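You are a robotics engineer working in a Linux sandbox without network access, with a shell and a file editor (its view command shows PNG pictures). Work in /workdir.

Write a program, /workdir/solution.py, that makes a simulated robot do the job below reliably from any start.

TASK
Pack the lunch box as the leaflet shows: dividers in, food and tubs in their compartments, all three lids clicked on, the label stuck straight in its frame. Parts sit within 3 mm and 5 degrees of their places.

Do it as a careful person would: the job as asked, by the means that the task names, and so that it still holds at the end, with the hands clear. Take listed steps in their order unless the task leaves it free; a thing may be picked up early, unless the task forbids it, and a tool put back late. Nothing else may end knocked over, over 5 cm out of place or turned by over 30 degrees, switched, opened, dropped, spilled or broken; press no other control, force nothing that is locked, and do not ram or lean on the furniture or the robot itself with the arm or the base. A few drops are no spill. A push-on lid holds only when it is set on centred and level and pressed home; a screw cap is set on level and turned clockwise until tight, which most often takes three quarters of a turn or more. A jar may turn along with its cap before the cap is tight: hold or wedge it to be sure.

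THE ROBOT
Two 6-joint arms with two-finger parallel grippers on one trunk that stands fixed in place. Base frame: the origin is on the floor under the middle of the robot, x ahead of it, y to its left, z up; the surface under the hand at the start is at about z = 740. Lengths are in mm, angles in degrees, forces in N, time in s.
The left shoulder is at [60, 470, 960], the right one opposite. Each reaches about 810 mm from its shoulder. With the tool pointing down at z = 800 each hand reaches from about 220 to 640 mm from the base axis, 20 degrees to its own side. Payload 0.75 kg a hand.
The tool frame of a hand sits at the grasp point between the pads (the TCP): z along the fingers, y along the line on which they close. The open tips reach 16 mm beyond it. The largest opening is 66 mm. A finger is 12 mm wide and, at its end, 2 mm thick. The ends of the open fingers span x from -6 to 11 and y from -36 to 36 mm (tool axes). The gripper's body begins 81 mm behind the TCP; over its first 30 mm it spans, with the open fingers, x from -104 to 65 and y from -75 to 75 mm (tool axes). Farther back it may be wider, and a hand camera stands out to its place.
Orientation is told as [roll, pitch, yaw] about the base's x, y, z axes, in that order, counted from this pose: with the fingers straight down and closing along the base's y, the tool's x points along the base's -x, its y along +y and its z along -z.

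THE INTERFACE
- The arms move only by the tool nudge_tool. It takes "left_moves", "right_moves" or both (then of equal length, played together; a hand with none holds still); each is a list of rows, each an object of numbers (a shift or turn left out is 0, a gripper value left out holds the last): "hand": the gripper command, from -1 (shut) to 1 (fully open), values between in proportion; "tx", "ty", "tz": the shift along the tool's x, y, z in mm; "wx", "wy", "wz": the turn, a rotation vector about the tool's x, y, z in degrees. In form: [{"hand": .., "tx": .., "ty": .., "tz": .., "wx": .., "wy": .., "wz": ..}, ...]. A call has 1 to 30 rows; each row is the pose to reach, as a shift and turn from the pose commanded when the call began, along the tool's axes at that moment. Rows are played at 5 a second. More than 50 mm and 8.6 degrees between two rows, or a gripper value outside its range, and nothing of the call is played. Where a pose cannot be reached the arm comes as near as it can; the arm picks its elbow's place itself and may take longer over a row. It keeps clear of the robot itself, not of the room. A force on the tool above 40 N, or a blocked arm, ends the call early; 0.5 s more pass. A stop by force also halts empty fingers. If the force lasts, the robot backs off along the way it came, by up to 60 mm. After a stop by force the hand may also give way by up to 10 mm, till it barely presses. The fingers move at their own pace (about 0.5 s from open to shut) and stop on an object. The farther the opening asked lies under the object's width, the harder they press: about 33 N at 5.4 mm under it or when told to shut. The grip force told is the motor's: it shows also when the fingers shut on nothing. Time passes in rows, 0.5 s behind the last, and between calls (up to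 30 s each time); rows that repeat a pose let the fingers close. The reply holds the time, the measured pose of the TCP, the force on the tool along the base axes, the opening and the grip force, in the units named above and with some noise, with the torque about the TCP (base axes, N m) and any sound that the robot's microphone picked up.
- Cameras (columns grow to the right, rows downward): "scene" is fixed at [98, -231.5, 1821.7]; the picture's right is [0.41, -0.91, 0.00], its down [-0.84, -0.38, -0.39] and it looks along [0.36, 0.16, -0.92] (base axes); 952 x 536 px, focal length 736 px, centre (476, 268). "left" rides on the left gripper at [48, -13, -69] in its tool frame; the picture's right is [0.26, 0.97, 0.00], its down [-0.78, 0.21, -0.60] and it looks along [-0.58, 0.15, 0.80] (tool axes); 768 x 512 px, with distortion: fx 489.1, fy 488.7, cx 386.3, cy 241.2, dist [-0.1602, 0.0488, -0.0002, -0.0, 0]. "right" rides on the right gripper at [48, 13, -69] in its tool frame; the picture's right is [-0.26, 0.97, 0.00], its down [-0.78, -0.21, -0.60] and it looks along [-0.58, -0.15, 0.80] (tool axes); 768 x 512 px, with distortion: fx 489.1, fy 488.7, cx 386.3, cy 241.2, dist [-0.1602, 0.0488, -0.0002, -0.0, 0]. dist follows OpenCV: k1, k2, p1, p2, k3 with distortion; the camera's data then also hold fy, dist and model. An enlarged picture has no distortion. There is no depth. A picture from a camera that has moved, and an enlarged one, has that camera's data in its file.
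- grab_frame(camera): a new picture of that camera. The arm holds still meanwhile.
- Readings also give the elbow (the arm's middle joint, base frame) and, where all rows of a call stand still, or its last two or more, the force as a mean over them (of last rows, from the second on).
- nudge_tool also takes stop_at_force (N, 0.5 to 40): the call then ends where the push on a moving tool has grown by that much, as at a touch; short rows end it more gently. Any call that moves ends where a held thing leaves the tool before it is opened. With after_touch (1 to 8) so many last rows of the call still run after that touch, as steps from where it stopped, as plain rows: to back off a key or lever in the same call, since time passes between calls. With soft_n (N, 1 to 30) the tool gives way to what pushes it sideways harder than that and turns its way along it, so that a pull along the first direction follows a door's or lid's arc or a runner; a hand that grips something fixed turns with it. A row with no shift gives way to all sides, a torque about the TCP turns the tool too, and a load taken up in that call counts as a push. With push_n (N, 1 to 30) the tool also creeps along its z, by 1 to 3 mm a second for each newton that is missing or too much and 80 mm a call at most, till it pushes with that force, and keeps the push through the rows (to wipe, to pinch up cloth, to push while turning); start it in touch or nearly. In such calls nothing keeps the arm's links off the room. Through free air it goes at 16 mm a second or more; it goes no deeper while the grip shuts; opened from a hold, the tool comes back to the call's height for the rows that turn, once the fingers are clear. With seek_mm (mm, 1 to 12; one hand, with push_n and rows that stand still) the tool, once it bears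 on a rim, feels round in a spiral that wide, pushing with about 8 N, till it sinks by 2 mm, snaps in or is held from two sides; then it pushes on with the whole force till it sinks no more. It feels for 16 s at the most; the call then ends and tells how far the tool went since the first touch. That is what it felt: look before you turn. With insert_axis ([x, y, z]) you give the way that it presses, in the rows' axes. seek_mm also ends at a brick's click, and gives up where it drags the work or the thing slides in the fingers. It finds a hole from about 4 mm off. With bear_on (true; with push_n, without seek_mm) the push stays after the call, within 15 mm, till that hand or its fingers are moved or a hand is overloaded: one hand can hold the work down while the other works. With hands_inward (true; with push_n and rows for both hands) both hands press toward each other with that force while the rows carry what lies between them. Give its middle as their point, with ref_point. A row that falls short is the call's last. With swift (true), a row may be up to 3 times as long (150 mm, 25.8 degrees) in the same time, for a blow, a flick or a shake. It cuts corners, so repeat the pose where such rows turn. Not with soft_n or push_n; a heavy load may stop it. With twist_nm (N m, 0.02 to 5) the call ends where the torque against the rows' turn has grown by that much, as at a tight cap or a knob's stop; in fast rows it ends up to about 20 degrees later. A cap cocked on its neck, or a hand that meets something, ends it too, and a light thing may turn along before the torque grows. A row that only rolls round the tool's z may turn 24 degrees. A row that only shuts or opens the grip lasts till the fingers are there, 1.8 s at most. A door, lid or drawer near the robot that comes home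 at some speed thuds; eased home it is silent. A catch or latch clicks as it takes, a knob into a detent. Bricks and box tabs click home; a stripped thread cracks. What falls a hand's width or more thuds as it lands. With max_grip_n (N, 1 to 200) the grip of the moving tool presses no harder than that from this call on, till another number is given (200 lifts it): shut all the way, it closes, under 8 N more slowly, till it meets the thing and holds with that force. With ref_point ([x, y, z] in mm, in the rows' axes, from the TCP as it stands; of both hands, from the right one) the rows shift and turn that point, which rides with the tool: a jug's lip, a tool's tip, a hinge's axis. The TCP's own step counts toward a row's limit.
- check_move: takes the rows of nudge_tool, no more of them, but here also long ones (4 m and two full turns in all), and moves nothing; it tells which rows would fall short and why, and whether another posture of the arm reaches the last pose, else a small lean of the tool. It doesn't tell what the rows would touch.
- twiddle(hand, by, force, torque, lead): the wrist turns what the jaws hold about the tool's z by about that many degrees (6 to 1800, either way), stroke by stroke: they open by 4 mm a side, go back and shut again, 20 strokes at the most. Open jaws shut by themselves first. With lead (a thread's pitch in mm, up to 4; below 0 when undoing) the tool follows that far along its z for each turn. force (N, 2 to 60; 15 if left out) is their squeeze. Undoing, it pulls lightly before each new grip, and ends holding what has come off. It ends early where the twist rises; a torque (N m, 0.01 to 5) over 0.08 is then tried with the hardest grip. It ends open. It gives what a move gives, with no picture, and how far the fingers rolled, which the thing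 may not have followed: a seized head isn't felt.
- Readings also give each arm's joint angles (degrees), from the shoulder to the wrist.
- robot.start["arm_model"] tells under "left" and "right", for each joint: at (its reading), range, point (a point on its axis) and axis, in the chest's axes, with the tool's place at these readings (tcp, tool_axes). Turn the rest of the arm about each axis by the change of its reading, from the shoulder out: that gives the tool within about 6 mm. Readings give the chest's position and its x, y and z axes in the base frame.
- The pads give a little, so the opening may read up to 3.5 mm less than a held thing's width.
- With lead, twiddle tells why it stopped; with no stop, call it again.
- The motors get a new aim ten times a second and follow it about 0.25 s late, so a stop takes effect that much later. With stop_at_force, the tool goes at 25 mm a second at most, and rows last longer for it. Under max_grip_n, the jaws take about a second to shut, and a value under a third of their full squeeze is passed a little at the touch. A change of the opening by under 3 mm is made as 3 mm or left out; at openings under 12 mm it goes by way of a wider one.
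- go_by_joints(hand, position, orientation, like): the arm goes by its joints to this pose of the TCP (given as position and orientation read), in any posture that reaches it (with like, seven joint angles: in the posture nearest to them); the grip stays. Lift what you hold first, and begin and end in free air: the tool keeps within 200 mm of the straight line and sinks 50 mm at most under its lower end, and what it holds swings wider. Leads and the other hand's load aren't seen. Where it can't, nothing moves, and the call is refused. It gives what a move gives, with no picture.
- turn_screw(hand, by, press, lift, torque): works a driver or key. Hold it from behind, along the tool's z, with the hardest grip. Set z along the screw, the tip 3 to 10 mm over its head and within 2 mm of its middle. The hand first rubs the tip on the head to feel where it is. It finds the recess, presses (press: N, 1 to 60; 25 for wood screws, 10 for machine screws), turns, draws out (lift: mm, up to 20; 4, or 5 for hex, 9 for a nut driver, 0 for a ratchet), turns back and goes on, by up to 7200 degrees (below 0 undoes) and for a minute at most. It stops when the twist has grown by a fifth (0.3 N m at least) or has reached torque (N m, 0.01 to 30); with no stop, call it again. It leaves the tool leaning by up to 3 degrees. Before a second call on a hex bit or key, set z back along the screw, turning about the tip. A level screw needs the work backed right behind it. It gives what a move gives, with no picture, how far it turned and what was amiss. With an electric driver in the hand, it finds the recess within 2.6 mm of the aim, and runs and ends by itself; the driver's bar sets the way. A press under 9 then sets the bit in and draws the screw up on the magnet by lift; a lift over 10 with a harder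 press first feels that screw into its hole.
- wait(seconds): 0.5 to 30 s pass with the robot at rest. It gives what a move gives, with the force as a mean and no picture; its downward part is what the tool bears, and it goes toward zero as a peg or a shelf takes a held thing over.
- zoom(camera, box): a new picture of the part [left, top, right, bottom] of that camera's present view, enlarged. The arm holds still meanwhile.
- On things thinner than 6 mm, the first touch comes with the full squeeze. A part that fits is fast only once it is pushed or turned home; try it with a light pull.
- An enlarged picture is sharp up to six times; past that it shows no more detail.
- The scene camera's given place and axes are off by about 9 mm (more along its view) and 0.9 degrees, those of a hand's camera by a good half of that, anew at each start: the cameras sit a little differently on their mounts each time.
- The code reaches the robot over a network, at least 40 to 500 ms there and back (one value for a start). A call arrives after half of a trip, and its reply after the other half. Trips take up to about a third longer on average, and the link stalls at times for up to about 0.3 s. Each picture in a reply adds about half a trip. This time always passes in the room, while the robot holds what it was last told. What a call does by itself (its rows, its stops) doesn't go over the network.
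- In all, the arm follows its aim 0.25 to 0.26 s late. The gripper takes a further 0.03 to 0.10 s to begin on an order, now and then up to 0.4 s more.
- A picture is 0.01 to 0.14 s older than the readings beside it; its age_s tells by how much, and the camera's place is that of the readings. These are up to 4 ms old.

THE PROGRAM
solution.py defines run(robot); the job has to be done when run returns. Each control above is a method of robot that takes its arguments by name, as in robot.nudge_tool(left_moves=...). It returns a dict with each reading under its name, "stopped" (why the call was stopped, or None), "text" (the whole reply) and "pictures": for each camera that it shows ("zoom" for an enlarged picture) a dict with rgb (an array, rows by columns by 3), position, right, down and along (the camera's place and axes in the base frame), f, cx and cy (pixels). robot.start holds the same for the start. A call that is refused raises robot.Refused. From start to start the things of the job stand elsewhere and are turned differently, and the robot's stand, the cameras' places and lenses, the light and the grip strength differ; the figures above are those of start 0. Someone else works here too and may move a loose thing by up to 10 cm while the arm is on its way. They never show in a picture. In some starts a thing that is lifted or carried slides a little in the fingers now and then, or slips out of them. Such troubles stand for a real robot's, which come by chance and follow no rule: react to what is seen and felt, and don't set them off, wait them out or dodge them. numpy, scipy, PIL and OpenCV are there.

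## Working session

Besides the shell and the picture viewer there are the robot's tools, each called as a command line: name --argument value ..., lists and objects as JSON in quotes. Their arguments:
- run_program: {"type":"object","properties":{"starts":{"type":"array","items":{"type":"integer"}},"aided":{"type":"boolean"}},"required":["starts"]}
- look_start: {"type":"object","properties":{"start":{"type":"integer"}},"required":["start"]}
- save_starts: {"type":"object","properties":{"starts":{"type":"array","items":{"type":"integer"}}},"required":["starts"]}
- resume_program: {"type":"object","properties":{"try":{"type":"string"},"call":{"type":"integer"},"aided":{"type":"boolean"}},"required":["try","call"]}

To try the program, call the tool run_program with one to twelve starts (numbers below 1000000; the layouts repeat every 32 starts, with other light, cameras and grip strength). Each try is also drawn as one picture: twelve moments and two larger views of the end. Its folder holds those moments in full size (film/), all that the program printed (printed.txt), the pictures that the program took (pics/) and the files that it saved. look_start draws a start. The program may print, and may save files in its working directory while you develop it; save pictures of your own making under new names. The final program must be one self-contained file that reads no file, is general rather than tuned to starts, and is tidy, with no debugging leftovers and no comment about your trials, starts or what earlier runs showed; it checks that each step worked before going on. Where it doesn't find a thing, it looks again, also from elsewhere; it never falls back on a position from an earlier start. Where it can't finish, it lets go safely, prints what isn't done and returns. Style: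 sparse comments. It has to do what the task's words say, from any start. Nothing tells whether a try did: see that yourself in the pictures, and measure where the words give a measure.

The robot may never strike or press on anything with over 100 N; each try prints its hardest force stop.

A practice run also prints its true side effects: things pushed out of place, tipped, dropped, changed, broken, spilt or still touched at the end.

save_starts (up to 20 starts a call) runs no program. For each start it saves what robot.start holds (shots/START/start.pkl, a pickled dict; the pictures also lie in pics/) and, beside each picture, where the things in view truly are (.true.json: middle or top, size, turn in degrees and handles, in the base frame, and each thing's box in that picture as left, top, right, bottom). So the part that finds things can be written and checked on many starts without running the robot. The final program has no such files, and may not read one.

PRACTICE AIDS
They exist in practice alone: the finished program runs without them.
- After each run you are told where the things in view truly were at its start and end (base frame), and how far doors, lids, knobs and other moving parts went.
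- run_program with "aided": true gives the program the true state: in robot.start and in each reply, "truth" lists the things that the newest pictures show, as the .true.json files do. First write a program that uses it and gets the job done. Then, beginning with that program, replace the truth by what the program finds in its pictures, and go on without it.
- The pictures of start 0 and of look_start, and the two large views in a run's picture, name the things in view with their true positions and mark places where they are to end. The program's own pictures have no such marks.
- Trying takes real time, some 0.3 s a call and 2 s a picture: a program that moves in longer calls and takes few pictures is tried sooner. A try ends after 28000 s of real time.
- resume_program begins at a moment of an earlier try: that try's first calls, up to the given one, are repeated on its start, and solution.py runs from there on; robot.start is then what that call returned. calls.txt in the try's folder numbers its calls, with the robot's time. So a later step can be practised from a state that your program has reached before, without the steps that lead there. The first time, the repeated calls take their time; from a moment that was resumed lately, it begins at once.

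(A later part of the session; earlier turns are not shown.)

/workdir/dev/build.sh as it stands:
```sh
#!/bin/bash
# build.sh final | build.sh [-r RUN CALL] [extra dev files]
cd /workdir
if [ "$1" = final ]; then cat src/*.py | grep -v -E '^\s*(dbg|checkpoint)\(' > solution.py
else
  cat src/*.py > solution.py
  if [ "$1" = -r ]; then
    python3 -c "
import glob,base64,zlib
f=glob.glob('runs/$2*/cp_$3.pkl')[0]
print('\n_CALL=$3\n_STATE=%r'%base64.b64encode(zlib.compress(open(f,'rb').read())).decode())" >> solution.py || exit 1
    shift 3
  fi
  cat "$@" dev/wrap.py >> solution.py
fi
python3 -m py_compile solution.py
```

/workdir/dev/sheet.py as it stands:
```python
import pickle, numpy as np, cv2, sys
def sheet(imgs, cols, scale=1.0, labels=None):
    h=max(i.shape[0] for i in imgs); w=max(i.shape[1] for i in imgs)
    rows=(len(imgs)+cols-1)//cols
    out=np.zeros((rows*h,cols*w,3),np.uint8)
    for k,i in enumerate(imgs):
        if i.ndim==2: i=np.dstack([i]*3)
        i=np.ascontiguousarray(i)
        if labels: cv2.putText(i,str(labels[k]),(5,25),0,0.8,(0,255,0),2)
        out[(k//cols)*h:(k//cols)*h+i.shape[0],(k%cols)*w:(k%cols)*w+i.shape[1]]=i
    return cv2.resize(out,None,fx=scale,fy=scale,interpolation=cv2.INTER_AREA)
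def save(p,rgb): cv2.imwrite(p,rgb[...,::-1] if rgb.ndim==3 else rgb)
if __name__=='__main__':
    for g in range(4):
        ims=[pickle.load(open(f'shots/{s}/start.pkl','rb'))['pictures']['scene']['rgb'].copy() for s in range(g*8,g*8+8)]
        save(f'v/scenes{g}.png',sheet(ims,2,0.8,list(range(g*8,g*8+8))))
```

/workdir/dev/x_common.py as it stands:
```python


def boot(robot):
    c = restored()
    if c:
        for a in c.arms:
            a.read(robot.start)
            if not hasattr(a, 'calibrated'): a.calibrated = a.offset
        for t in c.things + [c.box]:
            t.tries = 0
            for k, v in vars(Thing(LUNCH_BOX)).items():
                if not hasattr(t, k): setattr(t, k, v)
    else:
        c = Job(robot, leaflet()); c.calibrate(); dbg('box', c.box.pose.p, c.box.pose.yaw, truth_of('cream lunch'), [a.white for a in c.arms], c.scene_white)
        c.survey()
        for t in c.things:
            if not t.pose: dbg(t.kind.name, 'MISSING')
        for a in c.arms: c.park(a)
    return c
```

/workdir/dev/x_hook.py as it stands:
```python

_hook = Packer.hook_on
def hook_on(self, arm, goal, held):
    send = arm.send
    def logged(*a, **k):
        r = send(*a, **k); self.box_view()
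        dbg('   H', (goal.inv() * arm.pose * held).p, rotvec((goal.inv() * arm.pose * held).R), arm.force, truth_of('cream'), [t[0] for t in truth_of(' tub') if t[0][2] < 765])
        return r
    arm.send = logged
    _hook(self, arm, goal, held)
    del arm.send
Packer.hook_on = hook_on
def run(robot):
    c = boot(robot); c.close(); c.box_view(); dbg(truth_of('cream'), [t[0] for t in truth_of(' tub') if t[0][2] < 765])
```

```bash
cd /workdir && ls runs/043_start15/cp_* | tr '\n' ' '; ls runs/043_start6/cp_* | tr '\n' ' '; dev/build.sh -r 043_start15 627 dev/x_common.py dev/x_hook.py && echo built; cat src/40_things.py
```

```text
runs/043_start15/cp_112.pkl runs/043_start15/cp_136.pkl runs/043_start15/cp_153.pkl runs/043_start15/cp_167.pkl runs/043_start15/cp_194.pkl runs/043_start15/cp_214.pkl runs/043_start15/cp_232.pkl runs/043_start15/cp_254.pkl runs/043_start15/cp_269.pkl runs/043_start15/cp_284.pkl runs/043_start15/cp_298.pkl runs/043_start15/cp_323.pkl runs/043_start15/cp_335.pkl runs/043_start15/cp_355.pkl runs/043_start15/cp_375.pkl runs/043_start15/cp_393.pkl runs/043_start15/cp_410.pkl runs/043_start15/cp_426.pkl runs/043_start15/cp_441.pkl runs/043_start15/cp_461.pkl runs/043_start15/cp_469.pkl runs/043_start15/cp_485.pkl runs/043_start15/cp_514.pkl runs/043_start15/cp_533.pkl runs/043_start15/cp_572.pkl runs/043_start15/cp_589.pkl runs/043_start15/cp_627.pkl runs/043_start15/cp_63.pkl runs/043_start15/cp_659.pkl runs/043_start15/cp_678.pkl runs/043_start15/cp_88.pkl runs/043_start6/cp_114.pkl runs/043_start6/cp_139.pkl runs/043_start6/cp_162.pkl runs/043_start6/cp_187.pkl runs/043_start6/cp_209.pkl runs/043_start6/cp_229.pkl runs/043_start6/cp_254.pkl runs/043_start6/cp_271.pkl runs/043_start6/cp_299.pkl runs/043_start6/cp_321.pkl runs/043_start6/cp_341.pkl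 runs/043_start6/cp_365.pkl runs/043_start6/cp_385.pkl runs/043_start6/cp_393.pkl runs/043_start6/cp_410.pkl runs/043_start6/cp_430.pkl runs/043_start6/cp_451.pkl runs/043_start6/cp_474.pkl runs/043_start6/cp_492.pkl runs/043_start6/cp_547.pkl runs/043_start6/cp_564.pkl runs/043_start6/cp_599.pkl runs/043_start6/cp_637.pkl runs/043_start6/cp_65.pkl runs/043_start6/cp_88.pkl built


# ---------------------------------------------------------------- things

FLOOR = 4.0
TRAY = np.array([144.0, 84.5, 12.0])
LYING = np.array([6.0, 6.0, 0.01, 0.01, 0.01, 8.0])


def block(xs, ys, zs):
    return np.array(list(itertools.product(xs, ys, zs)), float)


def turned(*rings):
    return np.vstack([circle(radius, z, 48)[0] for radius, z in rings])


def lump(a, b, height, power, upright):
    """A superellipsoid."""
    ring = circle(1, 0, 48)[0]
    ring = ring / (np.abs(ring) ** power).sum(1, keepdims=True) ** (1 / power) * [a, b, 0]
    return np.vstack([ring * (1 - abs(t) ** upright) ** (1 / upright) + UP * (1 + t) * height / 2
                      for t in np.sin(np.linspace(-1.45, 1.45, 13))])


def silhouette(hull, eye, step):
    """The outline of a convex body, seen from a place."""
    middle = hull.mean(0)
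    rays = unit(hull - eye)
    sight = unit(rays.mean(0))
    side = unit(np.cross(sight, [0.3, 0.9, 0.1]))
    flat = rays @ np.array([side, np.cross(sight, side)]).T * (norm(middle - eye) / np.maximum(rays @ sight, 0.1))[:, None]
    order = cv2.convexHull(np.float32(flat), returnPoints=False).ravel()
    order = np.r_[order, order[0]]
    way = np.r_[0, np.cumsum(np.linalg.norm(np.diff(flat[order], axis=0), axis=1))]
    marks = np.arange(step / 2, way[-1], step)
    points = np.column_stack([np.interp(marks, way, hull[order, k]) for k in range(3)])
    along = unit(np.diff(hull[order], axis=0))[np.searchsorted(way, marks) - 1]
    outward = unit(np.cross(along, points - eye))
    outward *= np.sign(((points - middle) * outward).sum(1))[:, None]
    return np.stack([points, outward, np.cross(unit(points - eye), outward)])


class Kind:
    """A convex shape that stands on its origin and is gripped across its y.

    colour: red against the table's brightness, green over red and blue over red, then how far each of these and its
    mottling may stray. channels: the mix of colours in which it
    is brighter than its ground, by at least contrast. marks: edges to use in place of its silhouette. rough: how far
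    its true outline strays, in mm. width: the opening that the fingers read on it.
    """

    def __init__(self, name, hull, colour=None, channels=(0, 0, -1), contrast=0.2, marks=None, rough=1.0,
                 round=False, squeeze=200.0, hold=14.0, width=2.0):
        self.name, self.hull, self.colour, self.channels, self.contrast = name, hull, colour, channels, contrast
        self.marks, self.rough, self.round, self.squeeze, self.hold = marks, rough, round, squeeze, hold
        self.half, self.height = np.ptp(hull[:, :2], axis=0) / 2, hull[:, 2].max()
        self.corner = 0.0 if len(hull) == 8 else self.half[1] * (1.0 if round else 0.6)
        self.level = self.height / 2 if marks is None else marks[0, 0, 2]
        self.boxed, self.width = self, width

    def outline(self, pose, eye):
        """In the thing's own axes."""
        if self.marks is not None:
            return self.marks
        return silhouette(self.hull, pose.inv()(eye), 1.0 + self.half[0] / 60)

    def image(self, rgb, brightness):
        return rgb @ np.float32(self.channels) / np.float32(brightness * self.contrast)

    def traced(self, view, pose):
        """The pose nearby at which the outline lies on the picture's edges, or None."""
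        pose, fitting, visible = fit_pose(self, pose, [view], reach=2.5)
        dbg("      traced", self.name, pose.p, "%.1f fit %.2f vis %.2f like %.2f" % (pose.yaw, fitting, visible, self.likeness(view, pose)), truth_of("", pose.p))
        needed = 0.8 if self is LABEL else 0.3 + 0.3 / self.rough ** 2
        return pose if fitting > needed and visible > 0.2 else None

    def likeness(self, view, pose):
        """How well the colour at a pose suits this kind, from 0 to 1."""
        ring = circle(1, 0, 16)[0] * np.r_[self.half, 0]
        points = pose(np.vstack([ring * part for part in (0.5, 0.6, 0.7)]) + UP * 0.85 * self.height)
        uv = view.project(points[view.shows(points)])
        if self.colour is None or len(uv) < 8:
            return float(self.colour is None)
        colours = np.array([view.sample(view.rgb[..., k], uv) for k in range(3)]) + 3
        r, g, b = np.median(colours, 1)
        mottle = np.divide(*np.percentile(colours.sum(0), (85, 15)))
        miss = np.log(np.array([r / view.brightness, g / r, b / r, mottle]) / (*self.colour[0], 1)) / self.colour[1]
        return float(np.exp(-0.5 * miss @ miss))


class Divider(Kind):
    """Known by its bright top face and its ends."""

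    def __init__(self, name, length):
        a = length / 2
        super().__init__(name, block((-a, a), (-1.5, 1.5), (0, 40)), ((0.6, 0.39, 0.23), (0.6, 0.35, 0.6, 9)), (1, -1, 0),
                         0.1, rectangle(a, 1.5, 40, 0.7, 2.5), hold=28)

    def outline(self, pose, eye):
        sides = silhouette(self.hull, pose.inv()(eye), 1.5)
        return joined([self.marks, sides[:, (np.abs(sides[0, :, 0]) > self.half[0] - 0.01) & (sides[0, :, 2] > 5)]])


class Crumbed(Kind):
    """Known by how vivid it is, which its shadow doesn't change."""

    def image(self, rgb, brightness):
        return vividness(rgb, 2, brightness) / 0.25


class Glazed(Kind):
    """Known from above by its upper half, since the lower one mirrors the ground."""

    def outline(self, pose, eye):
        eye = pose.inv()(eye)
        return silhouette(self.hull[self.hull[:, 2] > 0.51 * self.height * (unit(eye)[2] > 0.82)], eye, 1.5)


class ClearLid(Kind):
    """Its edges are bright or dark by what they mirror, so only their direction counts."""

    def outline(self, pose, eye):
        return joined([self.marks, silhouette(self.hull * 0.965, pose.inv()(eye), 1.5)])

    def traced(self, view, pose):
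        down, across = np.gradient(cv2.GaussianBlur(self.image(view.rgb, view.brightness), (0, 0), 1.5))
        lines = np.dstack([down ** 2 - across ** 2, -2 * down * across]) / (down ** 2 + across ** 2 + 0.015)[..., None]
        lines = cv2.GaussianBlur(lines, (0, 0), 1.2) * ~view.hidden[..., None]
        points, _, along = placed(pose, self.outline(pose, view.pose.p))
        u, v = unit(view.project(points + along) - view.project(points)).T
        steps = np.arange(-12, 12.1, 0.75)
        shifts = block(steps, steps, range(-3, 4))
        met = cv2.remap(lines, np.float32(view.project(points + shifts[:, None])), None, cv2.INTER_LINEAR)
        scores = (met * np.column_stack([u * u - v * v, 2 * u * v])).sum(2).mean(1)
        shift = shifts[scores.argmax()]
        dbg("      traced", shift, "%.2f of %.2f" % (scores.max(), view.shows(points + shift).mean()))
        return pose.shifted(shift * [1, 1, 0]) if scores.max() > 0.48 * max(0.4, view.shows(points + shift).mean()) else None


class Lidded(Kind):
    """A clear lid over the box, known by being cooler in colour than all round it."""

    def __init__(self, name, hull, hold):
        super().__init__(name, hull, rough=1.3, round=True, squeeze=12.0, hold=hold, width=55.2)
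        self.level = self.height - 5.5

    def outline(self, pose, eye):
        return silhouette(self.hull[self.hull[:, 2] >= self.height - 11] * [0.96, 0.96, 1], pose.inv()(eye), 1.5)

    def image(self, rgb, brightness):
        return -vividness(rgb, 2, brightness) / 0.05


class Band(Kind):
    """The label's red band, without its lettering."""

    def image(self, rgb, brightness):
        return cv2.morphologyEx(vividness(rgb, 1, brightness), cv2.MORPH_CLOSE, np.ones((9, 9))).clip(0.15) / 0.25


def vividness(rgb, channel, brightness):
    return (rgb[..., 0] - rgb[..., channel]) / (rgb[..., 0] + rgb[..., channel] + np.float32(0.1 * brightness))


LONG = Divider("long divider", 239)
SHORT = Divider("short divider", 170)
CROQUETTE = Crumbed("croquette", lump(34, 26.2, 28.5, 2.5, 2.8) + [0.6, -1.1, 0], ((1.11, 0.57, 0.19), (0.4, 0.25, 0.6, 2)),
                    rough=3, squeeze=4.0, width=43.2)
RIB = Glazed("rib", lump(31.1, 19.4, 29, 4.7, 3.9) + [0.2, 0.2, 0], ((0.44, 0.53, 0.49), (0.5, 0.4, 0.5, 3)),
             rough=2, squeeze=4.0, width=36.0)
BITE = Crumbed("chicken bite", lump(17.9, 17.9, 27, 2, 2.7), ((0.82, 0.48, 0.21), (0.4, 0.25, 0.6, 2)),
               rough=3, round=True, squeeze=4.0, width=31.8)
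ROLL = Kind("rice roll", turned((18.5, 0), (18.5, 22)), ((1.38, 1, 1), (0.3, 0.1, 0.12, 1.5)), (0, 0, 1),
            marks=circle(17.7, 22, 80), round=True, squeeze=4.0, hold=15, width=32.5)
RADISH = Kind("radish tub", turned((22, 0), (25, 30)), ((1.45, 1.05, 0.94), (0.3, 0.1, 0.2, 0.3)), (0, 1, -1), 0.08,
              circle(24.8, 30, 100), round=True, squeeze=8.0, hold=22, width=47.5)
SAUCE = Kind("sauce tub", RADISH.hull, ((0.64, 0.36, 0.28), (0.5, 0.35, 0.5, 1)), (1, -0.5, -0.5), 0.1,
             RADISH.marks, round=True, squeeze=8.0, hold=22, width=47.5)
TUB_LID = ClearLid("tub lid", turned((29, 0), (29, 11)), ((1.03, 1, 1), (0.25, 0.06, 0.08, 0.2)), (0.33, 0.34, 0.33), 0.03,
                   circle(25.7, 10.5, 100), rough=1.3, round=True, squeeze=12.0, hold=7, width=55.2)
TUB_LID.boxed = Lidded("tub lid", TUB_LID.hull, TUB_LID.hold)
CAPPED_TUB = Lidded("closed tub", turned((22, 0), (29, 24), (29, 35)), 31)
BIG_LID = Kind("big lid", block((-127, 127), (-92.5, 92.5), (0, 12)), None, (0, 0.3, 0.7), 0.12, frame_marks(32.3, 42.3, 12),
               hold=20, width=13.1)
LABEL = Kind("label", block((-25, 25), (-35, 35), (0, 0.2)), ((1.43, 1, 1), (0.35, 0.12, 0.15, 9)), (1, 0, 0),
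             marks=rectangle(25, 35, 0, 1.5, 1.5))
BAND = Band("band", block((-25, 25), (-8.55, 8.55), (0, 0.2)), marks=rectangle(25, 8.55, 0, 1, 1))
CLOSED_BOX = Kind("box", block((-127, 127), (-92.5, 92.5), (0, 53.5)), None, BIG_LID.channels, BIG_LID.contrast,
                  frame_marks(32.3, 42.3, 53.5))
LUNCH_BOX = Kind("box", block((-123, 123), (-88.5, 88.5), (0, 50)), None, (0.33, 0.34, 0.33), 0.12, RIM_LINE)


class Thing:
    """Its place is in the box's axes; so is its seat, once it lies in the box."""

    def __init__(self, kind, x=0.0, y=0.0, z=FLOOR, yaw=0.0):
        self.kind, self.place = kind, standing(x, y, z, yaw)
        self.box = self.seat = self.last = None
        self.tries = self.placings = self.limit = 0

    @property
    def pose(self):
        return self.box.pose * self.seat if self.box else self.seat

    @property
    def slotted(self):
        return bool(self.box) and isinstance(self.kind, Divider)

    @property
    def look(self):
        return self.kind.boxed if self.box else self.kind

    def put(self, pose, box=None):
        self.box, self.seat = box, box.pose.inv() * pose if box else pose

    def lose(self, where=None):
        self.last = self.pose if where is None else Pose(where, (self.pose or self.last).R)
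        self.put(None)

    def miss(self):
        """How far it lies from its place, in mm and in degrees."""
        if not self.box or self.slotted:
            return (0, 0) if self.box else (np.inf, np.inf)
        return norm((self.seat.p - self.place.p)[:2]), abs(wrap(self.seat.yaw - self.place.yaw, 180)) * (not self.kind.round)


def search(view, kind, centre, half, floor, yaw=0.0, turn=90.0, expected=False):
    """Likely poses of a thing that stands within a rectangle of the table, each with a score of at most 1.

    Where the thing is expected, its colour counts for less and nearness to the middle for a little.
    """
    step, found, eye = 1.5, [], view.pose.p
    half = np.broadcast_to(half, 2)
    counts = np.ceil(half / 90).astype(int)
    tile = half / counts
    reach = int(norm(kind.half) / step) + 16
    yaws = [0] if kind.round else yaw + np.linspace(-turn, turn, 2 * int(turn * kind.half.max() / kind.rough / 130) + 3)
    image = kind.image(view.rgb, view.brightness)
    # Squaring a direction makes it the same as its opposite.
    power = 2 if isinstance(kind, ClearLid) else 1
    for index in itertools.product(*map(range, counts)):
        middle = np.r_[centre[:2] - half + (2 * np.array(index) + 1) * tile, floor + kind.level]
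        top, seen, grid = view.flat(image, middle[:2], tile + reach * step, middle[2], step)
        seen = np.float32(cv2.erode(seen.view(np.uint8), np.ones((3, 3))))
        if not seen.any():
            continue
        blur = max(0.8, 0.6 * kind.rough)
        slope = np.dstack(np.gradient(cv2.GaussianBlur(top, (0, 0), blur))) @ np.complex64([1, 1j])
        slope = (slope / (np.abs(slope) + 0.2 / blur)) ** power * seen
        best, best_yaw = np.zeros(top.shape), np.zeros(top.shape)
        for angle in yaws:
            pose = standing(*middle[:2], floor, angle)
            outline = placed(pose, kind.outline(pose, eye))
            points, beside, ahead = (eye + (p - eye) * (middle[2] - eye[2]) / (p[:, 2:] - eye[2])
                                     for p in (outline[0], outline[0] + outline[1], outline[0] + outline[2]))
            outward = np.cross(unit(ahead - points), UP)
            inward = (outward @ [1, 1j, 0] * np.sign(((points - beside) * outward).sum(1))) ** power
            ends = np.abs(outline[1] @ pose.R[:, 0]) > 0.5
            weight = (1 + ends * len(ends) / max(1, ends.sum()) * isinstance(kind, Divider))
            kernel = np.zeros((3, 2 * reach + 1, 2 * reach + 1), np.float32)
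            cells = tuple(np.clip(np.round((points - middle)[:, :2] / step).astype(int) + reach, 0, 2 * reach).T)
            for layer, values in zip(kernel, (inward.real, inward.imag, 1)):
                np.add.at(layer, cells, values * weight / weight.sum())
            score = cv2.filter2D(slope.real.copy(), -1, kernel[0]) + cv2.filter2D(slope.imag.copy(), -1, kernel[1])
            score /= np.sqrt(np.maximum(cv2.filter2D(seen, -1, kernel[2]), 0.2))
            best_yaw[score > best] = angle
            best = np.maximum(best, score)
        best -= 0.05 * expected * (((grid - middle)[..., :2] / tile) ** 2).sum(-1)
        peaks = (best == cv2.dilate(best, np.ones((7, 7)))) & (best > 0.15)
        for i, j in np.argwhere(peaks[reach:-reach, reach:-reach]) + reach:
            pose = standing(*grid[i, j, :2], floor, best_yaw[i, j])
            found.append((best[i, j] * max(0.35 * expected, kind.likeness(view, pose)) ** 0.5, pose))
    return sorted(found, key=lambda entry: -entry[0])


def fit_pose(kind, pose, views, sigma=LYING, reach=5.0, pivot=None):
    """Lays a thing's outline on the pictures; sigma is in the axes of the pivot, or else the thing's own.

    Returns the pose, the share of the outline in sight that lies on an edge, and the share in sight.
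    """
    pivot = pivot or pose
    rest = pivot.inv() * pose

    def moved(x):
        return pivot * Pose(x[:3], rot(x[3:6])) * rest

    def grown(outline, x):
        return placed(moved(x), np.stack([outline[0] + x[6] * outline[1], outline[1], outline[2]]))

    scale = max(view.pixels_per_mm(pose.p) for view in views)
    images = [cv2.GaussianBlur(kind.image(view.rgb, view.brightness), (0, 0), max(0.5, 0.2 * kind.rough * scale))
              for view in views]
    sigma = np.r_[sigma[:3], np.multiply(sigma[3:], 0.001 if kind.round else 1), 0.1 * kind.rough]
    x, least = np.zeros(7), 0.3 / max(1.0, 0.25 * kind.rough * scale)
    for mm in (reach, max(reach / 2, kind.rough), kind.rough, kind.rough):
        outlines = [kind.outline(moved(x), view.pose.p) for view in views]
        parts = [(view, image, least, lambda y, outline=outline: grown(outline, y))
                 for view, image, outline in zip(views, images, outlines)]
        x, _, hits, in_sight = fit_edges(parts, sigma, [max(2.0, round(mm * scale))], x, max(0.6, 0.6 * (kind.rough - 1) * scale))
    dbg('      fit', kind.name, x, hits, in_sight) if globals().get('VERBOSE') else 0
    return moved(x), hits / max(in_sight, 10), in_sight / sum(outline.shape[1] for outline in outlines)
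```

resume_program --try "runs/043_start15" --call 627 --aided true

```text
start 15: the program ran to its end; ended at 1382 s after 46 calls; force stops 0; side effects: none; picture: runs/044_start15/film.png
truly, at the start (base frame, mm): cream lunch box middle [357.0, -255.0, 765.0], turned -91.0 degrees; long divider middle [606.0, -163.0, 766.0], turned -91.0 degrees; short divider middle [536.0, -162.0, 766.0], turned -91.0 degrees; short divider middle [571.0, -162.0, 766.0], turned -91.0 degrees; small croquette middle [356.0, 163.0, 759.0], turned -94.0 degrees; glazed rib middle [350.0, 63.0, 758.0], turned -94.0 degrees; rice roll slice middle [343.0, -32.0, 755.0], turned -94.0 degrees; rice roll slice middle [268.0, -27.0, 755.0], turned -94.0 degrees; chicken bite middle [279.0, 172.0, 758.0], turned -94.0 degrees; chicken bite middle [274.0, 105.0, 758.0], turned -94.0 degrees; chicken bite middle [270.0, 38.0, 758.0], turned -94.0 degrees; radish tub middle [547.0, 33.0, 755.0], turned 60.0 degrees; sauce tub middle [580.0, 139.0, 755.0], turned 75.0 degrees; lunch box label middle [531.0, -526.0, 815.0], turned -59.0 degrees; round tub lid middle [510.0, 233.0, 745.0], turned -168.0 degrees; round tub lid middle [486.0, 123.0, 745.0], turned 178.0 degrees
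truly, at the end (base frame, mm): cream lunch box middle [357.0, -243.0, 765.0], turned -90.0 degrees; long divider middle [358.0, -243.0, 764.0], turned -91.0 degrees; short divider middle [358.0, -283.0, 764.0], turned 180.0 degrees; short divider middle [358.0, -202.0, 764.0], turned 0.0 degrees; small croquette middle [401.0, -164.0, 759.0], turned -89.0 degrees; glazed rib middle [401.0, -244.0, 758.0], turned -89.0 degrees; rice roll slice middle [334.0, -163.0, 755.0], turned -111.0 degrees; rice roll slice middle [294.0, -163.0, 755.0], turned -113.0 degrees; chicken bite middle [418.0, -305.0, 758.0], turned -124.0 degrees; chicken bite middle [381.0, -324.0, 758.0], turned -141.0 degrees; chicken bite middle [419.0, -343.0, 758.0], turned 149.0 degrees; radish tub middle [314.0, -246.0, 759.0], turned 45.0 degrees; sauce tub middle [313.0, -325.0, 759.0], turned 46.0 degrees; lunch box label middle [531.0, -526.0, 815.0], turned -59.0 degrees; round tub lid middle [313.0, -325.0, 773.0], turned 148.0 degrees; round tub lid middle [314.0, -246.0, 773.0], turned 149.0 degrees
```

```bash
cd /workdir && grep -v -E "sight|traced" runs/044_start15/dev.txt | cut -c1-330; tail -5 runs/044_start15/calls.txt
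```

```text
== checkpoint 627 t 0
[628] big lid right boxed cost 2.7 lean 0 [ 348.57 -246.92  781.5 ] [-28.12  20.84 125.68  -1.28  31.36 -32.66] [ 26.55  13.91 124.97  -1.31  38.99  25.69]
[629]       came [-1.27  1.73 -1.94  0.85  0.37 -0.4 ]
[630]    spot [3.   0.95 0.  ]
[632]       lower [-1.41  0.04 -0.92 -0.09  0.09  0.16] [-0.9 -1.   2. ]
[634]    grip [-1.42 -0.17 -0.83 -0.19  0.09  0.16] width 13.3 force 33.3
[635]       way [-2.7  -2.19 -0.98 -0.61  0.54  0.13]
[636]       came [-1.52 -3.5  -3.7  -1.07  0.13 -0.06]
[638]    in hand [ 2.45 -2.14 -3.56 -0.68  0.77  0.22] fit 1.00 vis 0.46 [ 344.13 -252.84  827.62] -90.6 1.1 [([359.0, -247.0, 765.0], -91.0, 0)]
[640]    H [-0.87  1.65 25.69] [-4.98 -4.27  0.07] [-5.  -3.1 -0.6] [([359.0, -247.0, 765.0], -91.0, 0)] [[315.0, -249.0, 759.0], [315.0, -327.0, 759.0]]
[642]    H [-3.73  3.09 27.55] [-5.   -3.75 -0.03] [-0.7 -0.4 -4.1] [([359.0, -247.0, 765.0], -91.0, 0)] [[315.0, -249.0, 759.0], [315.0, -327.0, 759.0]]
[644]    H [-2.3   4.99 29.33] [-4.61 -3.53  0.06] [ 3.9  2.  -3.6] [([359.0, -247.0, 765.0], -91.0, 0)] [[315.0, -249.0, 759.0], [315.0, -327.0, 759.0]]
[646]    H [-2.02  4.75 29.1 ] [-4.6  -3.63  0.16] [3.3 0.9 0.4] [([359.0, -247.0, 765.0], -91.0, 0)] [[315.0, -249.0, 759.0], [315.0, -327.0, 759.0]]
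[648]    H [-2.17  3.34 28.35] [-4.71 -3.54  0.06] [ 2.1 -0.1 -0.8] [([359.0, -247.0, 765.0], -91.0, 0)] [[315.0, -249.0, 759.0], [315.0, -327.0, 759.0]]
[650]    H [-2.82  1.62 15.  ] [-5.1  -3.48 -0.27] [-0.5 -0.4  2.8] [([359.0, -247.0, 765.0], -91.0, 0)] [[315.0, -249.0, 759.0], [315.0, -327.0, 759.0]]
[650]       hook [-1.61 -0.15 -1.78  0.01  0.09 -0.27] [-0.5 -0.4  2.8] [([359.0, -247.0, 765.0], -91.0, 0)]
[652]    H [ 1.54 -2.48 16.39] [-4.89 -3.37  0.12] [ 6.1  5.1 -4.3] [([357.0, -249.0, 765.0], -90.0, 0)] [[313.0, -250.0, 759.0], [313.0, -328.0, 759.0]]
[652]       hook [ 0.19  0.95 -0.53  0.14 -0.11  0.11] [ 6.1  5.1 -4.3] [([357.0, -249.0, 765.0], -90.0, 0)]
[654]    H [ 2.77 -2.91  6.24] [-1.8  -1.44  0.18] [ 5.9  4.6 -3.8] [([356.0, -249.0, 765.0], -90.0, 0)] [[313.0, -250.0, 759.0], [313.0, -329.0, 759.0]]
[654]       hook [-0.07 -0.1  -0.29 -0.04 -0.19  0.18] [ 5.9  4.6 -3.8] [([356.0, -249.0, 765.0], -90.0, 0)]
[656]    H [ 1.62 -1.06  0.98] [ 0.07 -0.01  0.16] [-0.7  0.6 15.9] [([356.0, -249.0, 765.0], -90.0, 0)] [[313.0, -250.0, 759.0], [313.0, -329.0, 759.0]]
[656]       hook [ 1.13  0.39  2.5  -0.01 -0.07  0.16] [-0.7  0.6 15.9] [([356.0, -249.0, 765.0], -90.0, 0)]
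   <call 659 t=1359.0> None ['heard: snap']
[660]    lid lies True [-4.25 -0.68 -0.   -0.    0.    0.32] 
[661]       way [-0.79 -3.37 -4.02 -0.65  0.57 -0.49]
[662]       came [-0.37 -2.45 -1.59 -0.67 -0.27  0.47]
[666]       press 0 [-0.05 -0.07  1.    0.07 -0.3   0.22] [0.8 2.  8.3]
[667]       press 5 [-0.06 -0.14  0.91  0.14 -0.24 -0.07] [-1.9 -0.9 10.3]
[668]       press 10 [-0.06 -0.14  0.92  0.08 -0.16  0.03] [-0.5 -0.6 14.5]
[669]       press 15 [-0.06 -0.14  0.82  0.08 -0.16  0.03] [ 0.6  0.8 18.7]
[673] [([357.0, -243.0, 765.0], -90.0, 0)] [[314.0, -246.0, 759.0], [313.0, -325.0, 759.0]]
real 99 s, cpu 3 s, sim 1381.0
669 1374.3 s nudge_tool
670 1375.5 s nudge_tool
671 1377.0 s nudge_tool
672 1381.0 s nudge_tool
673 1381.3 s zoom
```

```bash
cd /workdir && cat dev/calls.py; python3 dev/calls.py 044_start15 27 34 2>&1 | cut -c1-400; cat dev/lib.py
```

```text
exec(open('/workdir/dev/lib.py').read())
# calls.py run first last [word]
n=sys.argv[1]; L=load(n); src=open(rundir(n)+'/solution.py').read()
first=int(src.split('\n_CALL=')[1].split()[0]) if '\n_CALL=' in src else 0
for i in range(int(sys.argv[2]),int(sys.argv[3])+1):
    name,kw,r=L[i-first]
    if name=='nudge_tool':
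        s='left' if 'left_moves' in kw else 'right'; rows=kw[s+'_moves']; last=rows[-1]
        print(i,r['time_s'],s,len(rows),np.array([last.get(k,0) for k in('tx','ty','tz','wx','wy','wz')]),r[s+'_position'],r[s+'_orientation'],'F',r[s+'_ft_force'],'w',r[s+'_width'],r[s+'_finger_force'],r['stopped'] or '',[l for l in r['text'].split('\n') if 'heard' in l] or '')
    else: print(i,name,kw.get('camera'),[(t['name'][:12],t['centre'],t['yaw'],t['tilt']) for t in r.get('truth',[]) if len(sys.argv)>4 and any(w in t['name'] for w in sys.argv[4:])])
Traceback (most recent call last):
  File "/workdir/dev/calls.py", line 6, in <module>
    name,kw,r=L[i-first]
              ~^^^^^^^^^
IndexError: list index out of range
import sys, glob, pickle, os, json
sys.path.insert(0,'/workdir/dev')
exec(''.join(open(f).read() for f in sorted(glob.glob('/workdir/src/*.py'))), globals())
from sheet import sheet, save
np.set_printoptions(precision=2, suppress=True, linewidth=200)
def start(s): return pickle.load(open(f'/workdir/shots/{s}/start.pkl','rb'))
def truth(s):
    seen={}
    for c in ('scene','left','right'):
        for t in json.load(open(f'/workdir/shots/{s}/pics/000_{c}.true.json'))['things']: seen[(t['name'],tuple(t['centre']))]=t
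    return list(seen.values())
def rundir(n):
    return sorted(glob.glob(f'/workdir/runs/{int(n):03d}_*'))[0] if str(n).isdigit() else sorted(glob.glob(f'/workdir/runs/{n}*'))[0]
def load(n):
    d=rundir(n); f=open(d+'/log.pkl','rb'); L=[]
    while True:
        try: L.append(pickle.load(f))
        except EOFError: break
    files=sorted(glob.glob(d+'/pics/*.png'),key=lambda s:int(os.path.basename(s).split('_')[0])); by={}
    for x in files: by.setdefault(x.split('_')[-1][:-4],[]).append(x)
    for name,kw,r in L:
        for c,p in r['pictures'].items(): p['file']=by[c].pop(0)
    return L
def rgb(p):
    p=dict(p); p['rgb']=cv2.imread(p['file'])[...,::-1].copy(); return p
class Done(BaseException): pass
class Replay:
    class Refused(Exception): pass
    def __init__(s,n):
        s.L=load(n); s.n=0; s.start=s.get(0)
    def get(s,i):
        r=dict(s.L[i][2]); r['pictures']={c:rgb(p) for c,p in r['pictures'].items()}; return r
    def __getattr__(s,name):
        def call(**kw):
            s.n+=1
            if s.n>=len(s.L) or s.L[s.n][0]!=name: raise Done(f'diverged at {s.n} {name}')
            return s.get(s.n)
        return call
class Still:
    def __init__(s,st): s.start=st
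def draw(view,P,col=(0,255,0),im=None,r=1):
    im=np.clip(view.rgb,0,255).astype(np.uint8) if im is None else im
    for u in view.project(np.reshape(P,(-1,3))):
        if np.abs(u).max()<5000: cv2.circle(im,tuple(np.round(u*16).astype(int).tolist()),int(16*r),col,-1,cv2.LINE_AA,4)
    return im

def true_scene(s):
    st=start(s); p=st['pictures']['scene']; v=View(p,told_pose(p))
    ts=[t for t in json.load(open(f'/workdir/shots/{s}/pics/000_scene.true.json'))['things'] if 'box' in t and max(t['size'])<75]
    X=np.array([t['centre'] for t in ts]); uv=np.array([[(t['box'][0]+t['box'][2])/2,(t['box'][1]+t['box'][3])/2] for t in ts])
    x=solve(lambda y:(v.project(X,v.pose.nudged(y))-uv).ravel()/0.6,np.zeros(6),[9,9,12,1,1,1],scale=2.0,rounds=8)[0]
    return v.pose.nudged(x)

def dbg(*a): print(*a)
def checkpoint(s): pass
def truth_of(*a): return ''
def pic(n,call):
    f=glob.glob(rundir(n)+'/pics/%03d_*.png'%call)[0]; p=json.load(open(f[:-3]+'json')) if os.path.exists(f[:-3]+'json') else {}
    return f
def views(n):
    L=load(n); f=open(rundir(n)+'/views.pkl','rb'); out={}; src=open(rundir(n)+'/solution.py').read()
    first=int(src.split('\n_CALL=')[1].split()[0]) if '\n_CALL=' in src else 0
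    class Lazy(dict):
        def __getitem__(s,k):
            c,p,R,h,w=dict.__getitem__(s,k); r=L[c-first][2]; v=View(rgb(list(r['pictures'].values())[0]),Pose(p,R),w)
            v.hidden=np.unpackbits(h)[:v.hidden.size].reshape(v.hidden.shape).astype(bool); v.truth=r.get('truth'); v.name=list(r['pictures'])[0]+str(L[c-first][1].get('camera')); return v
    out=Lazy()
    while True:
        try: e=pickle.load(f); out[e[0]]=e
        except EOFError: return out
def state(n,call,robot=None):
    class U(pickle.Unpickler):
        def persistent_load(s,i): return robot if i in('robot','reply') else globals()[i[2:]] if i[0]=='g' else np.zeros(eval(i[2:]),np.uint8)
    return U(open(rundir(n)+'/cp_%d.pkl'%call,'rb')).load()
def overlay(v,items=(),dim=True):
    im=np.clip(v.rgb,0,255).astype(np.uint8)
    if dim: im[cv2.morphologyEx(v.hidden.view(np.uint8),cv2.MORPH_GRADIENT,np.ones((2,2)))>0]=(0,120,255)
    for k,P in items: draw(v,P(k.outline(P,v.pose.p)[0]),im=im,r=0.8)
    return im
def edgeview(v,k,P,mm=3,crop=None,scale=1):
    """outline (green) and found edges (red)"""
    sc=v.pixels_per_mm(P.p); img=cv2.GaussianBlur(k.image(v.rgb,v.brightness),(0,0),max(0.5,0.2*k.rough*sc))
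    o=placed(P,k.outline(P,v.pose.p)); ok,uv,nrm,vis=v.edges(img,o,max(2,round(mm*sc)),0.3/max(1,0.25*k.rough*sc))
    pu=v.project(o[0]); lo=np.maximum(pu.min(0)-20,0).astype(int); hi=np.minimum(pu.max(0)+20,v.size).astype(int)
    im=overlay(v)[lo[1]:hi[1],lo[0]:hi[0]]; scale=crop/max(im.shape[:2]) if crop else scale
    im=cv2.resize(im,None,fx=scale,fy=scale,interpolation=cv2.INTER_CUBIC)
    for pts,col in ((pu,(0,255,0)),(uv[ok],(0,0,255))):
        for u in pts: cv2.circle(im,tuple(np.round(((u-lo+0.5)*scale-0.5)*16).astype(int).tolist()),20,col,-1,cv2.LINE_AA,4)
    return im
def before(n,call):
    cps=sorted(int(f.split('_')[-1][:-4]) for f in glob.glob(rundir(n)+'/cp_*.pkl')); return max(c for c in cps if c<=call)
```

```bash
cd /workdir && for r in runs/043_start*; do echo $r; grep -E "hook|snap|lid lies" $r/dev.txt | tail -8 | cut -c1-200; done | head -120
```

```text
runs/043_start1
runs/043_start12
[627]    lid lies True [-0.11 -0.01  0.    0.    0.   -0.  ] ('true', array([-0.7, -0.2, -0. ]), 72, 0)
   <call 639 t=1187.0> None ['heard: snap']
[657]       hook [-1.17 -0.87 -0.36 -0.08  0.02 -0.14] [-0.5 -0.5  3.2] [([354.0, -210.0, 765.0], -88.0, 0)]
[658]       hook [ 1.06  0.75  0.16 -0.31 -0.38 -0.19] [ 7.8  5.9 -3.9] [([354.0, -210.0, 765.0], -88.0, 0)]
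[659]       hook [ 1.39  0.03 -0.01 -0.04 -0.46 -0.03] [ 7.1  4.  -4. ] [([354.0, -210.0, 765.0], -88.0, 0)]
[660]       hook [ 1.93  0.13  4.77  0.19 -0.4   0.04] [6.  3.  4.1] [([354.0, -210.0, 765.0], -88.0, 0)]
[663]    lid lies True [ 1.69  0.09 -0.   -0.    0.    0.15] 
   <call 672 t=1241.7> None ['heard: snap']
runs/043_start15
[616]    lid lies True [  0.09  -0.44  -0.     0.    -0.   -15.  ] ('true', array([ 0.3, -0.5, -0. ]), -2, 0)
   <call 623 t=1308.5> None ['heard: snap']
[641]       hook [ 1.04 -0.15  0.03  0.01 -0.2   0.05] [ 0.5 -0.3  2.8] [([359.0, -247.0, 765.0], -91.0, 0)]
[642]       hook [ 1.75  1.59  0.17  0.   -0.5   0.03] [ 6.3  4.6 -3.5] [([359.0, -247.0, 765.0], -91.0, 0)]
[643]       hook [ 1.47  1.57  1.11  0.13 -0.08 -0.1 ] [ 4.4  3.  -2.3] [([359.0, -247.0, 765.0], -91.0, 0)]
[644]       hook [ 2.18  1.34  2.33  0.05  0.03 -0.03] [ 1.1  1.3 10.3] [([359.0, -247.0, 765.0], -91.0, 0)]
   <call 646 t=1351.5> None ['heard: snap']
[647]    lid lies True [-5.29  1.26 -0.   -0.    0.   -0.16] 
runs/043_start17
[624]    lid lies True [ -0.67   0.08  -0.    -0.     0.   105.  ] ('true', array([-1.1, -0.4, -0. ]), -81, 0)
   <call 631 t=1491.1> None ['heard: snap']
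[652]       hook [ 0.34 -0.23  0.05 -0.14  0.06  0.01] [-1.1  0.9  1.7] [([374.0, -124.0, 765.0], -92.0, 0)]
[653]       hook [ 1.5   0.83 -0.49  0.09 -0.1   0.09] [ 7.3  6.8 -4.1] [([374.0, -124.0, 765.0], -92.0, 0)]
[654]       hook [ 1.57  0.89  0.6  -0.12 -0.34  0.03] [ 5.9  4.7 -2.8] [([374.0, -124.0, 765.0], -92.0, 0)]
[655]       hook [ 1.15  1.22  4.62  0.15 -0.14 -0.01] [4.2 1.8 3.8] [([374.0, -124.0, 765.0], -92.0, 0)]
[658]    lid lies True [ 1.07  0.2  -0.   -0.    0.   -0.02] 
   <call 668 t=1565.8> None ['heard: snap']
runs/043_start20
runs/043_start23
[576]    lid lies True [  3.67  -1.2    0.     0.    -0.   -30.  ] ('true', array([ 3.8, -1.4, -0. ]), 72, 0)
   <call 585 t=1214.5> None ['heard: snap']
[619]       hook [ 1.01 -0.79 -1.05 -0.15 -0.19 -0.05] [1.1 0.1 1.7] [([318.0, -89.0, 765.0], -80.0, 0)]
[620]       hook [ 0.77  0.86 -1.26 -0.06 -0.06  0.07] [ 5.7  7.6 -3.8] [([318.0, -89.0, 765.0], -80.0, 0)]
[621]       hook [ 0.94  0.2  -0.43 -0.01  0.01  0.17] [ 5.8  7.1 -3.9] [([318.0, -89.0, 765.0], -80.0, 0)]
[622]       hook [ 0.69  0.32  4.57 -0.   -0.27 -0.01] [4.7 2.7 2.8] [([318.0, -89.0, 765.0], -80.0, 0)]
[625]    lid lies True [ 1.58 -1.04 -0.    0.   -0.    0.04] 
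   <call 636 t=1302.8> None ['heard: snap']
runs/043_start28
[636]    lid lies True [  0.31   0.18  -0.     0.     0.   -15.  ] ('true', array([ 0.6, -0.9, -0. ]), 71, 0)
   <call 643 t=1208.7> None ['heard: snap']
[662]       hook [ 0.61  0.6  -0.15 -0.06 -0.    0.32] [1.  1.2 1.9] [([437.0, -180.0, 765.0], -95.0, 0)]
[663]       hook [ 0.86 -0.06 -0.91  0.28  0.   -0.12] [ 6.7  5.  -3.9] [([437.0, -180.0, 765.0], -95.0, 0)]
[664]       hook [ 2.22  0.3   0.72 -0.02 -0.05  0.09] [ 6.6  3.1 -1.6] [([437.0, -180.0, 765.0], -95.0, 0)]
[665]       hook [ 2.53  0.7   6.29  0.39 -0.49  0.05] [2.6 0.1 8.2] [([437.0, -180.0, 765.0], -95.0, 0)]
[668]    lid lies True [ 0.01  0.04 -0.   -0.   -0.    0.02] 
   <call 679 t=1268.7> None ['heard: snap']
runs/043_start29
runs/043_start37
[562]    lid lies True [  0.78  -0.56   0.     0.     0.   -15.  ] ('true', array([ 0.9, -1.7, -0. ]), -8, 0)
   <call 573 t=1259.2> None ['heard: snap']
[593]       hook [ 0.38 -0.74 -0.31 -0.3  -0.05  0.03] [ 0.5 -0.1  1.5] [([304.0, -234.0, 765.0], -85.0, 0)]
[594]       hook [ 0.68  1.07 -1.22 -0.23  0.16  0.03] [ 4.6  4.  -4. ] [([304.0, -234.0, 765.0], -85.0, 0)]
[595]       hook [ 0.22  0.24 -0.2  -0.19  0.1   0.03] [ 4.1  4.2 -3.8] [([304.0, -234.0, 765.0], -85.0, 0)]
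[596]       hook [ 0.94  0.39  3.52 -0.06  0.03  0.02] [-1.6  0.1 16. ] [([304.0, -234.0, 765.0], -85.0, 0)]
[599]    lid lies True [ 2.93 -0.73  0.    0.   -0.    0.23] 
   <call 609 t=1325.8> None ['heard: snap']
runs/043_start5
[512]    lid lies True [-0.42  1.46  0.   -0.   -0.   45.  ] ('true', array([-1.3,  1. , -0. ]), 54, 0)
   <call 523 t=1038.0> None ['heard: snap']
[543]       hook [ 0.47  0.57 -0.37 -0.33 -0.01 -0.08] [0.3 0.  1.5] [([302.0, -234.0, 765.0], -85.0, 0)]
[544]       hook [ 0.38  1.66 -1.17 -0.04  0.02 -0.1 ] [ 5.3  4.9 -4. ] [([302.0, -234.0, 765.0], -85.0, 0)]
[545]       hook [ 0.61  1.34  0.22 -0.15  0.01  0.02] [ 4.2  3.2 -3.4] [([302.0, -234.0, 765.0], -85.0, 0)]
[546]       hook [ 1.12  1.48  3.53  0.07 -0.17  0.01] [-0.8 -0.7 17.3] [([302.0, -234.0, 765.0], -85.0, 0)]
[549]    lid lies True [ 0.75 -0.53  0.    0.   -0.   -0.05] 
   <call 561 t=1097.4> None ['heard: snap']
runs/043_start6
[586]    lid lies True [ 0.62 -0.39  0.    0.    0.   -0.  ] ('true', array([ 0.4, -0.5, -0. ]), -27, 0)
   <call 595 t=1083.0> None ['heard: snap']
[619]       hook [-1.32 -1.41 -1.2  -0.44 -0.06  0.24] [0.5 0.2 1. ] [([336.0, -200.0, 765.0], 92.0, 0)]
[620]       hook [ 0.62  0.1  -0.    0.07 -0.22  0.33] [ 6.3  5.  -3.8] [([336.0, -200.0, 765.0], 92.0, 0)]
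[621]       hook [ 0.69 -0.03  1.09  0.04 -0.18  0.04] [ 5.8  5.1 -3.9] [([336.0, -200.0, 765.0], 92.0, 0)]
[622]       hook [ 1.75  0.07  5.24 -0.23 -0.06  0.14] [-0.8 -0.2 17.5] [([336.0, -200.0, 765.0], 92.0, 0)]
[625]    lid lies True [ 6.41  0.23 -0.   -0.   -0.    0.38] 
   <call 634 t=1140.7> None ['heard: snap']
runs/043_start9
[568]    lid lies True [ 0.63 -0.64 -0.   -0.    0.   60.  ] ('true', array([ 0.7, -0.3, -0. ]), -21, 0)
   <call 576 t=1207.4> None ['heard: snap']
[595]       hook [ 0.49 -0.47 -0.14 -0.15  0.01  0.03] [ 0.  -0.8  1.3] [([371.0, -101.0, 765.0], 81.0, 0)]
[596]       hook [ 1.16  0.91 -1.46  0.16 -0.04 -0.16] [ 4.1  3.5 -4.1] [([371.0, -101.0, 765.0], 81.0, 0)]
[597]       hook [ 2.18  0.59  1.1  -0.24 -0.03 -0.03] [ 6.   5.4 -3.4] [([371.0, -101.0, 765.0], 81.0, 0)]
[598]       hook [ 2.19  1.11  6.72 -0.03 -0.22  0.14] [1.9 0.5 5.5] [([371.0, -101.0, 765.0], 81.0, 0)]
[601]    lid lies True [-0.55  1.21 -0.   -0.   -0.    0.14] 
   <call 616 t=1273.7> None ['heard: snap']
```

```bash
cd /workdir && python3 dev/calls.py 044_start15 653 661 cream 2>&1 | cut -c1-300; python3 dev/calls.py 043_start6 620 626 cream | cut -c1-300;  python3 dev/calls.py 043_start15 642 648 cream | cut -c1-300; python3 dev/calls.py 043_start37 594 600 cream | cut -c1-300; python3 dev/calls.py 043_start5 544 550 cream | cut -c1-300
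```

```text
653 1349.6 right 9 [ 1.85  0.68 12.42 -2.23 -2.92  0.22] [359.9, -322.3, 815.8] [-1.9, -1.2, 2.3] F [5.9, 4.6, -3.8] w 13.3 33.2  
654 zoom scene [('cream lunch ', [356.0, -249.0, 765.0], -90.0, 0)]
655 1352.5 right 8 [ 3.72 -0.74 16.57 -0.86 -0.91 -0.02] [360.7, -321.7, 809.0] [-0.5, -3.1, 2.3] F [-0.7, 0.6, 15.9] w 13.3 32.7  
656 zoom scene [('cream lunch ', [356.0, -249.0, 765.0], -90.0, 0)]
657 1353.9 right 1 [-5.54  2.92 -7.55 -0.31 -0.98 -0.17] [360.6, -321.7, 809.4] [-0.5, -3.1, 2.3] F [-1.5, -1.0, 3.5] w 13.3 32.8  
658 1355.1 right 1 [0. 0. 0. 0. 0. 0.] [361.5, -323.3, 809.9] [-0.6, -3.3, 2.3] F [-0.4, -1.6, 4.0] w 29.9 0.1  
659 1359.0 right 16 [  75.19 -206.2  -265.86   -0.05    2.32   17.21] [277.1, -528.5, 1066.6] [1.0, -0.1, -15.0] F [0.5, 1.2, -3.9] w 30.2 0.0  ['heard: snap']
660 zoom scene [('cream lunch ', [357.0, -243.0, 765.0], -90.0, 0)]
661 1362.7 right 11 [-54.88 200.93 157.66   0.68   0.03 -36.81] [386.0, -351.5, 917.4] [-0.9, -0.7, 21.4] F [-3.0, -1.3, 2.0] w 0.0 23.8  
620 1117.1 right 4 [ 3.07 -4.65 -7.65 -0.73 -1.14  0.08] [343.3, -279.2, 828.3] [-0.7, 3.8, 0.2] F [6.3, 5.0, -3.8] w 13.2 32.9  
621 1119.5 right 9 [ 0.42 -1.69 12.67 -2.01 -3.04  0.15] [342.1, -281.1, 816.9] [1.3, 0.8, -0.2] F [5.8, 5.1, -3.9] w 13.2 33.5  
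622 1121.7 right 8 [ 2.67 -2.76 17.14 -0.63 -0.97  0.05] [343.1, -281.4, 811.3] [2.4, -1.1, -0.2] F [-0.8, -0.2, 17.5] w 13.2 33.0  
623 1123.0 right 1 [ -5.41   4.67 -10.59  -0.35  -0.92  -0.34] [343.2, -280.8, 811.3] [2.4, -1.3, 0.1] F [0.1, 0.9, -2.5] w 30.2 0.1  
624 1127.1 right 17 [  57.92 -237.76 -272.63    2.72   -0.11   14.89] [277.2, -529.5, 1068.2] [0.8, -0.1, -14.9] F [0.7, 0.6, -2.6] w 30.2 0.0  
625 zoom scene [('cream lunch ', [336.0, -206.0, 765.0], 93.0, 0)]
626 1130.7 right 13 [-27.63 260.59 178.06  -1.78   1.41 -43.36] [375.2, -288.3, 895.8] [1.5, 0.1, 28.1] F [-4.3, -3.3, 0.2] w 0.0 23.9  
642 1341.6 right 7 [ 2.63 -6.2  -7.02 -0.58 -1.12 -0.13] [363.3, -319.6, 828.6] [-3.8, 1.7, 1.9] F [6.3, 4.6, -3.5] w 13.3 32.8  
643 1344.2 right 9 [ 1.43 -0.08 12.46 -2.05 -3.01  0.01] [361.2, -320.6, 817.2] [-1.6, -0.9, 1.9] F [4.4, 3.0, -2.3] w 13.3 32.6  
644 1346.6 right 8 [ 3.67 -0.79 16.61 -0.86 -0.91 -0.03] [361.5, -320.7, 808.8] [-0.3, -2.8, 2.0] F [1.1, 1.3, 10.3] w 13.3 33.4  
645 1347.6 right 1 [-6.58  3.83 -7.35 -0.36 -0.88  0.02] [362.1, -322.7, 810.0] [-0.4, -2.9, 1.8] F [-1.2, -2.0, 1.5] w 29.9 0.0  
646 1351.5 right 16 [  76.35 -206.7  -266.36    0.1     1.99   16.91] [278.2, -526.7, 1067.1] [1.0, -0.3, -14.9] F [-0.3, 1.7, -3.3] w 30.2 0.1  ['heard: snap']
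647 zoom scene [('cream lunch ', [360.0, -242.0, 765.0], -91.0, 0)]
648 1355.2 right 11 [-58.66 203.78 154.58   0.43  -0.55 -37.23] [392.0, -349.1, 923.0] [-0.9, -1.9, 21.9] F [-1.8, -0.7, 1.6] w 0.0 24.3  
594 1296.7 right 5 [ 3.95 -4.78 -4.76 -0.48 -0.93  0.02] [313.9, -313.1, 829.8] [-2.8, 6.4, 4.0] F [4.6, 4.0, -4.0] w 13.3 32.4  
595 1299.6 right 10 [ 0.24 -0.97 13.15 -2.03 -3.03  0.  ] [311.9, -315.5, 817.9] [-0.7, 3.3, 4.1] F [4.1, 4.2, -3.8] w 13.3 32.5  
596 1302.0 right 8 [ 1.75 -1.36 15.15 -0.91 -1.15  0.02] [312.4, -315.6, 811.6] [0.8, 1.2, 4.1] F [-1.6, 0.1, 16.0] w 13.3 33.6  
597 1303.1 right 1 [-3.95  3.11 -7.41 -0.23 -0.72 -0.12] [311.8, -316.2, 810.4] [0.6, 1.3, 4.3] F [0.7, 0.5, -2.9] w 30.2 0.2  
598 1307.2 right 16 [  53.91 -208.11 -261.78    0.86   -2.02   19.05] [278.4, -528.1, 1066.9] [0.5, 0.1, -15.0] F [0.5, 0.8, -3.7] w 30.2 0.1  
599 zoom scene [('cream lunch ', [303.0, -237.0, 765.0], -85.0, 0)]
600 1311.3 right 12 [-17.13 204.18 159.5   -0.35   2.5  -38.53] [352.7, -338.3, 915.5] [0.6, 1.0, 23.3] F [0.5, 1.0, 1.8] w 0.0 24.7  
544 1069.8 right 7 [ 3.99 -4.75 -4.51 -0.47 -0.88 -0.  ] [313.0, -312.2, 829.5] [-2.8, 6.0, 3.2] F [5.3, 4.9, -4.0] w 13.2 33.5  
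545 1072.2 right 9 [ 0.28 -0.93 13.1  -2.07 -3.    0.01] [311.7, -314.1, 818.0] [-0.8, 3.0, 3.4] F [4.2, 3.2, -3.4] w 13.2 33.0  
546 1074.5 right 8 [ 1.7  -1.31 14.87 -0.95 -1.18  0.03] [312.0, -314.2, 811.3] [0.8, 0.8, 3.4] F [-0.8, -0.7, 17.3] w 13.2 33.0  
547 1075.8 right 1 [-4.15  3.95 -7.27 -0.32 -0.87 -0.12] [311.2, -314.4, 810.8] [0.6, 0.8, 3.4] F [0.5, 0.0, -1.6] w 30.2 0.0  
548 1079.7 right 16 [  49.27 -209.91 -262.49    0.92   -1.56   18.37] [277.5, -528.2, 1064.6] [0.8, 0.2, -15.2] F [0.9, 0.3, -2.5] w 30.2 0.1  
549 zoom scene [('cream lunch ', [302.0, -234.0, 765.0], -85.0, 0)]
550 1083.4 right 12 [-17.31 204.31 159.22  -0.14   2.37 -38.88] [352.5, -336.8, 916.4] [0.3, 1.0, 23.7] F [0.7, 0.5, 3.1] w 0.0 23.9  
```

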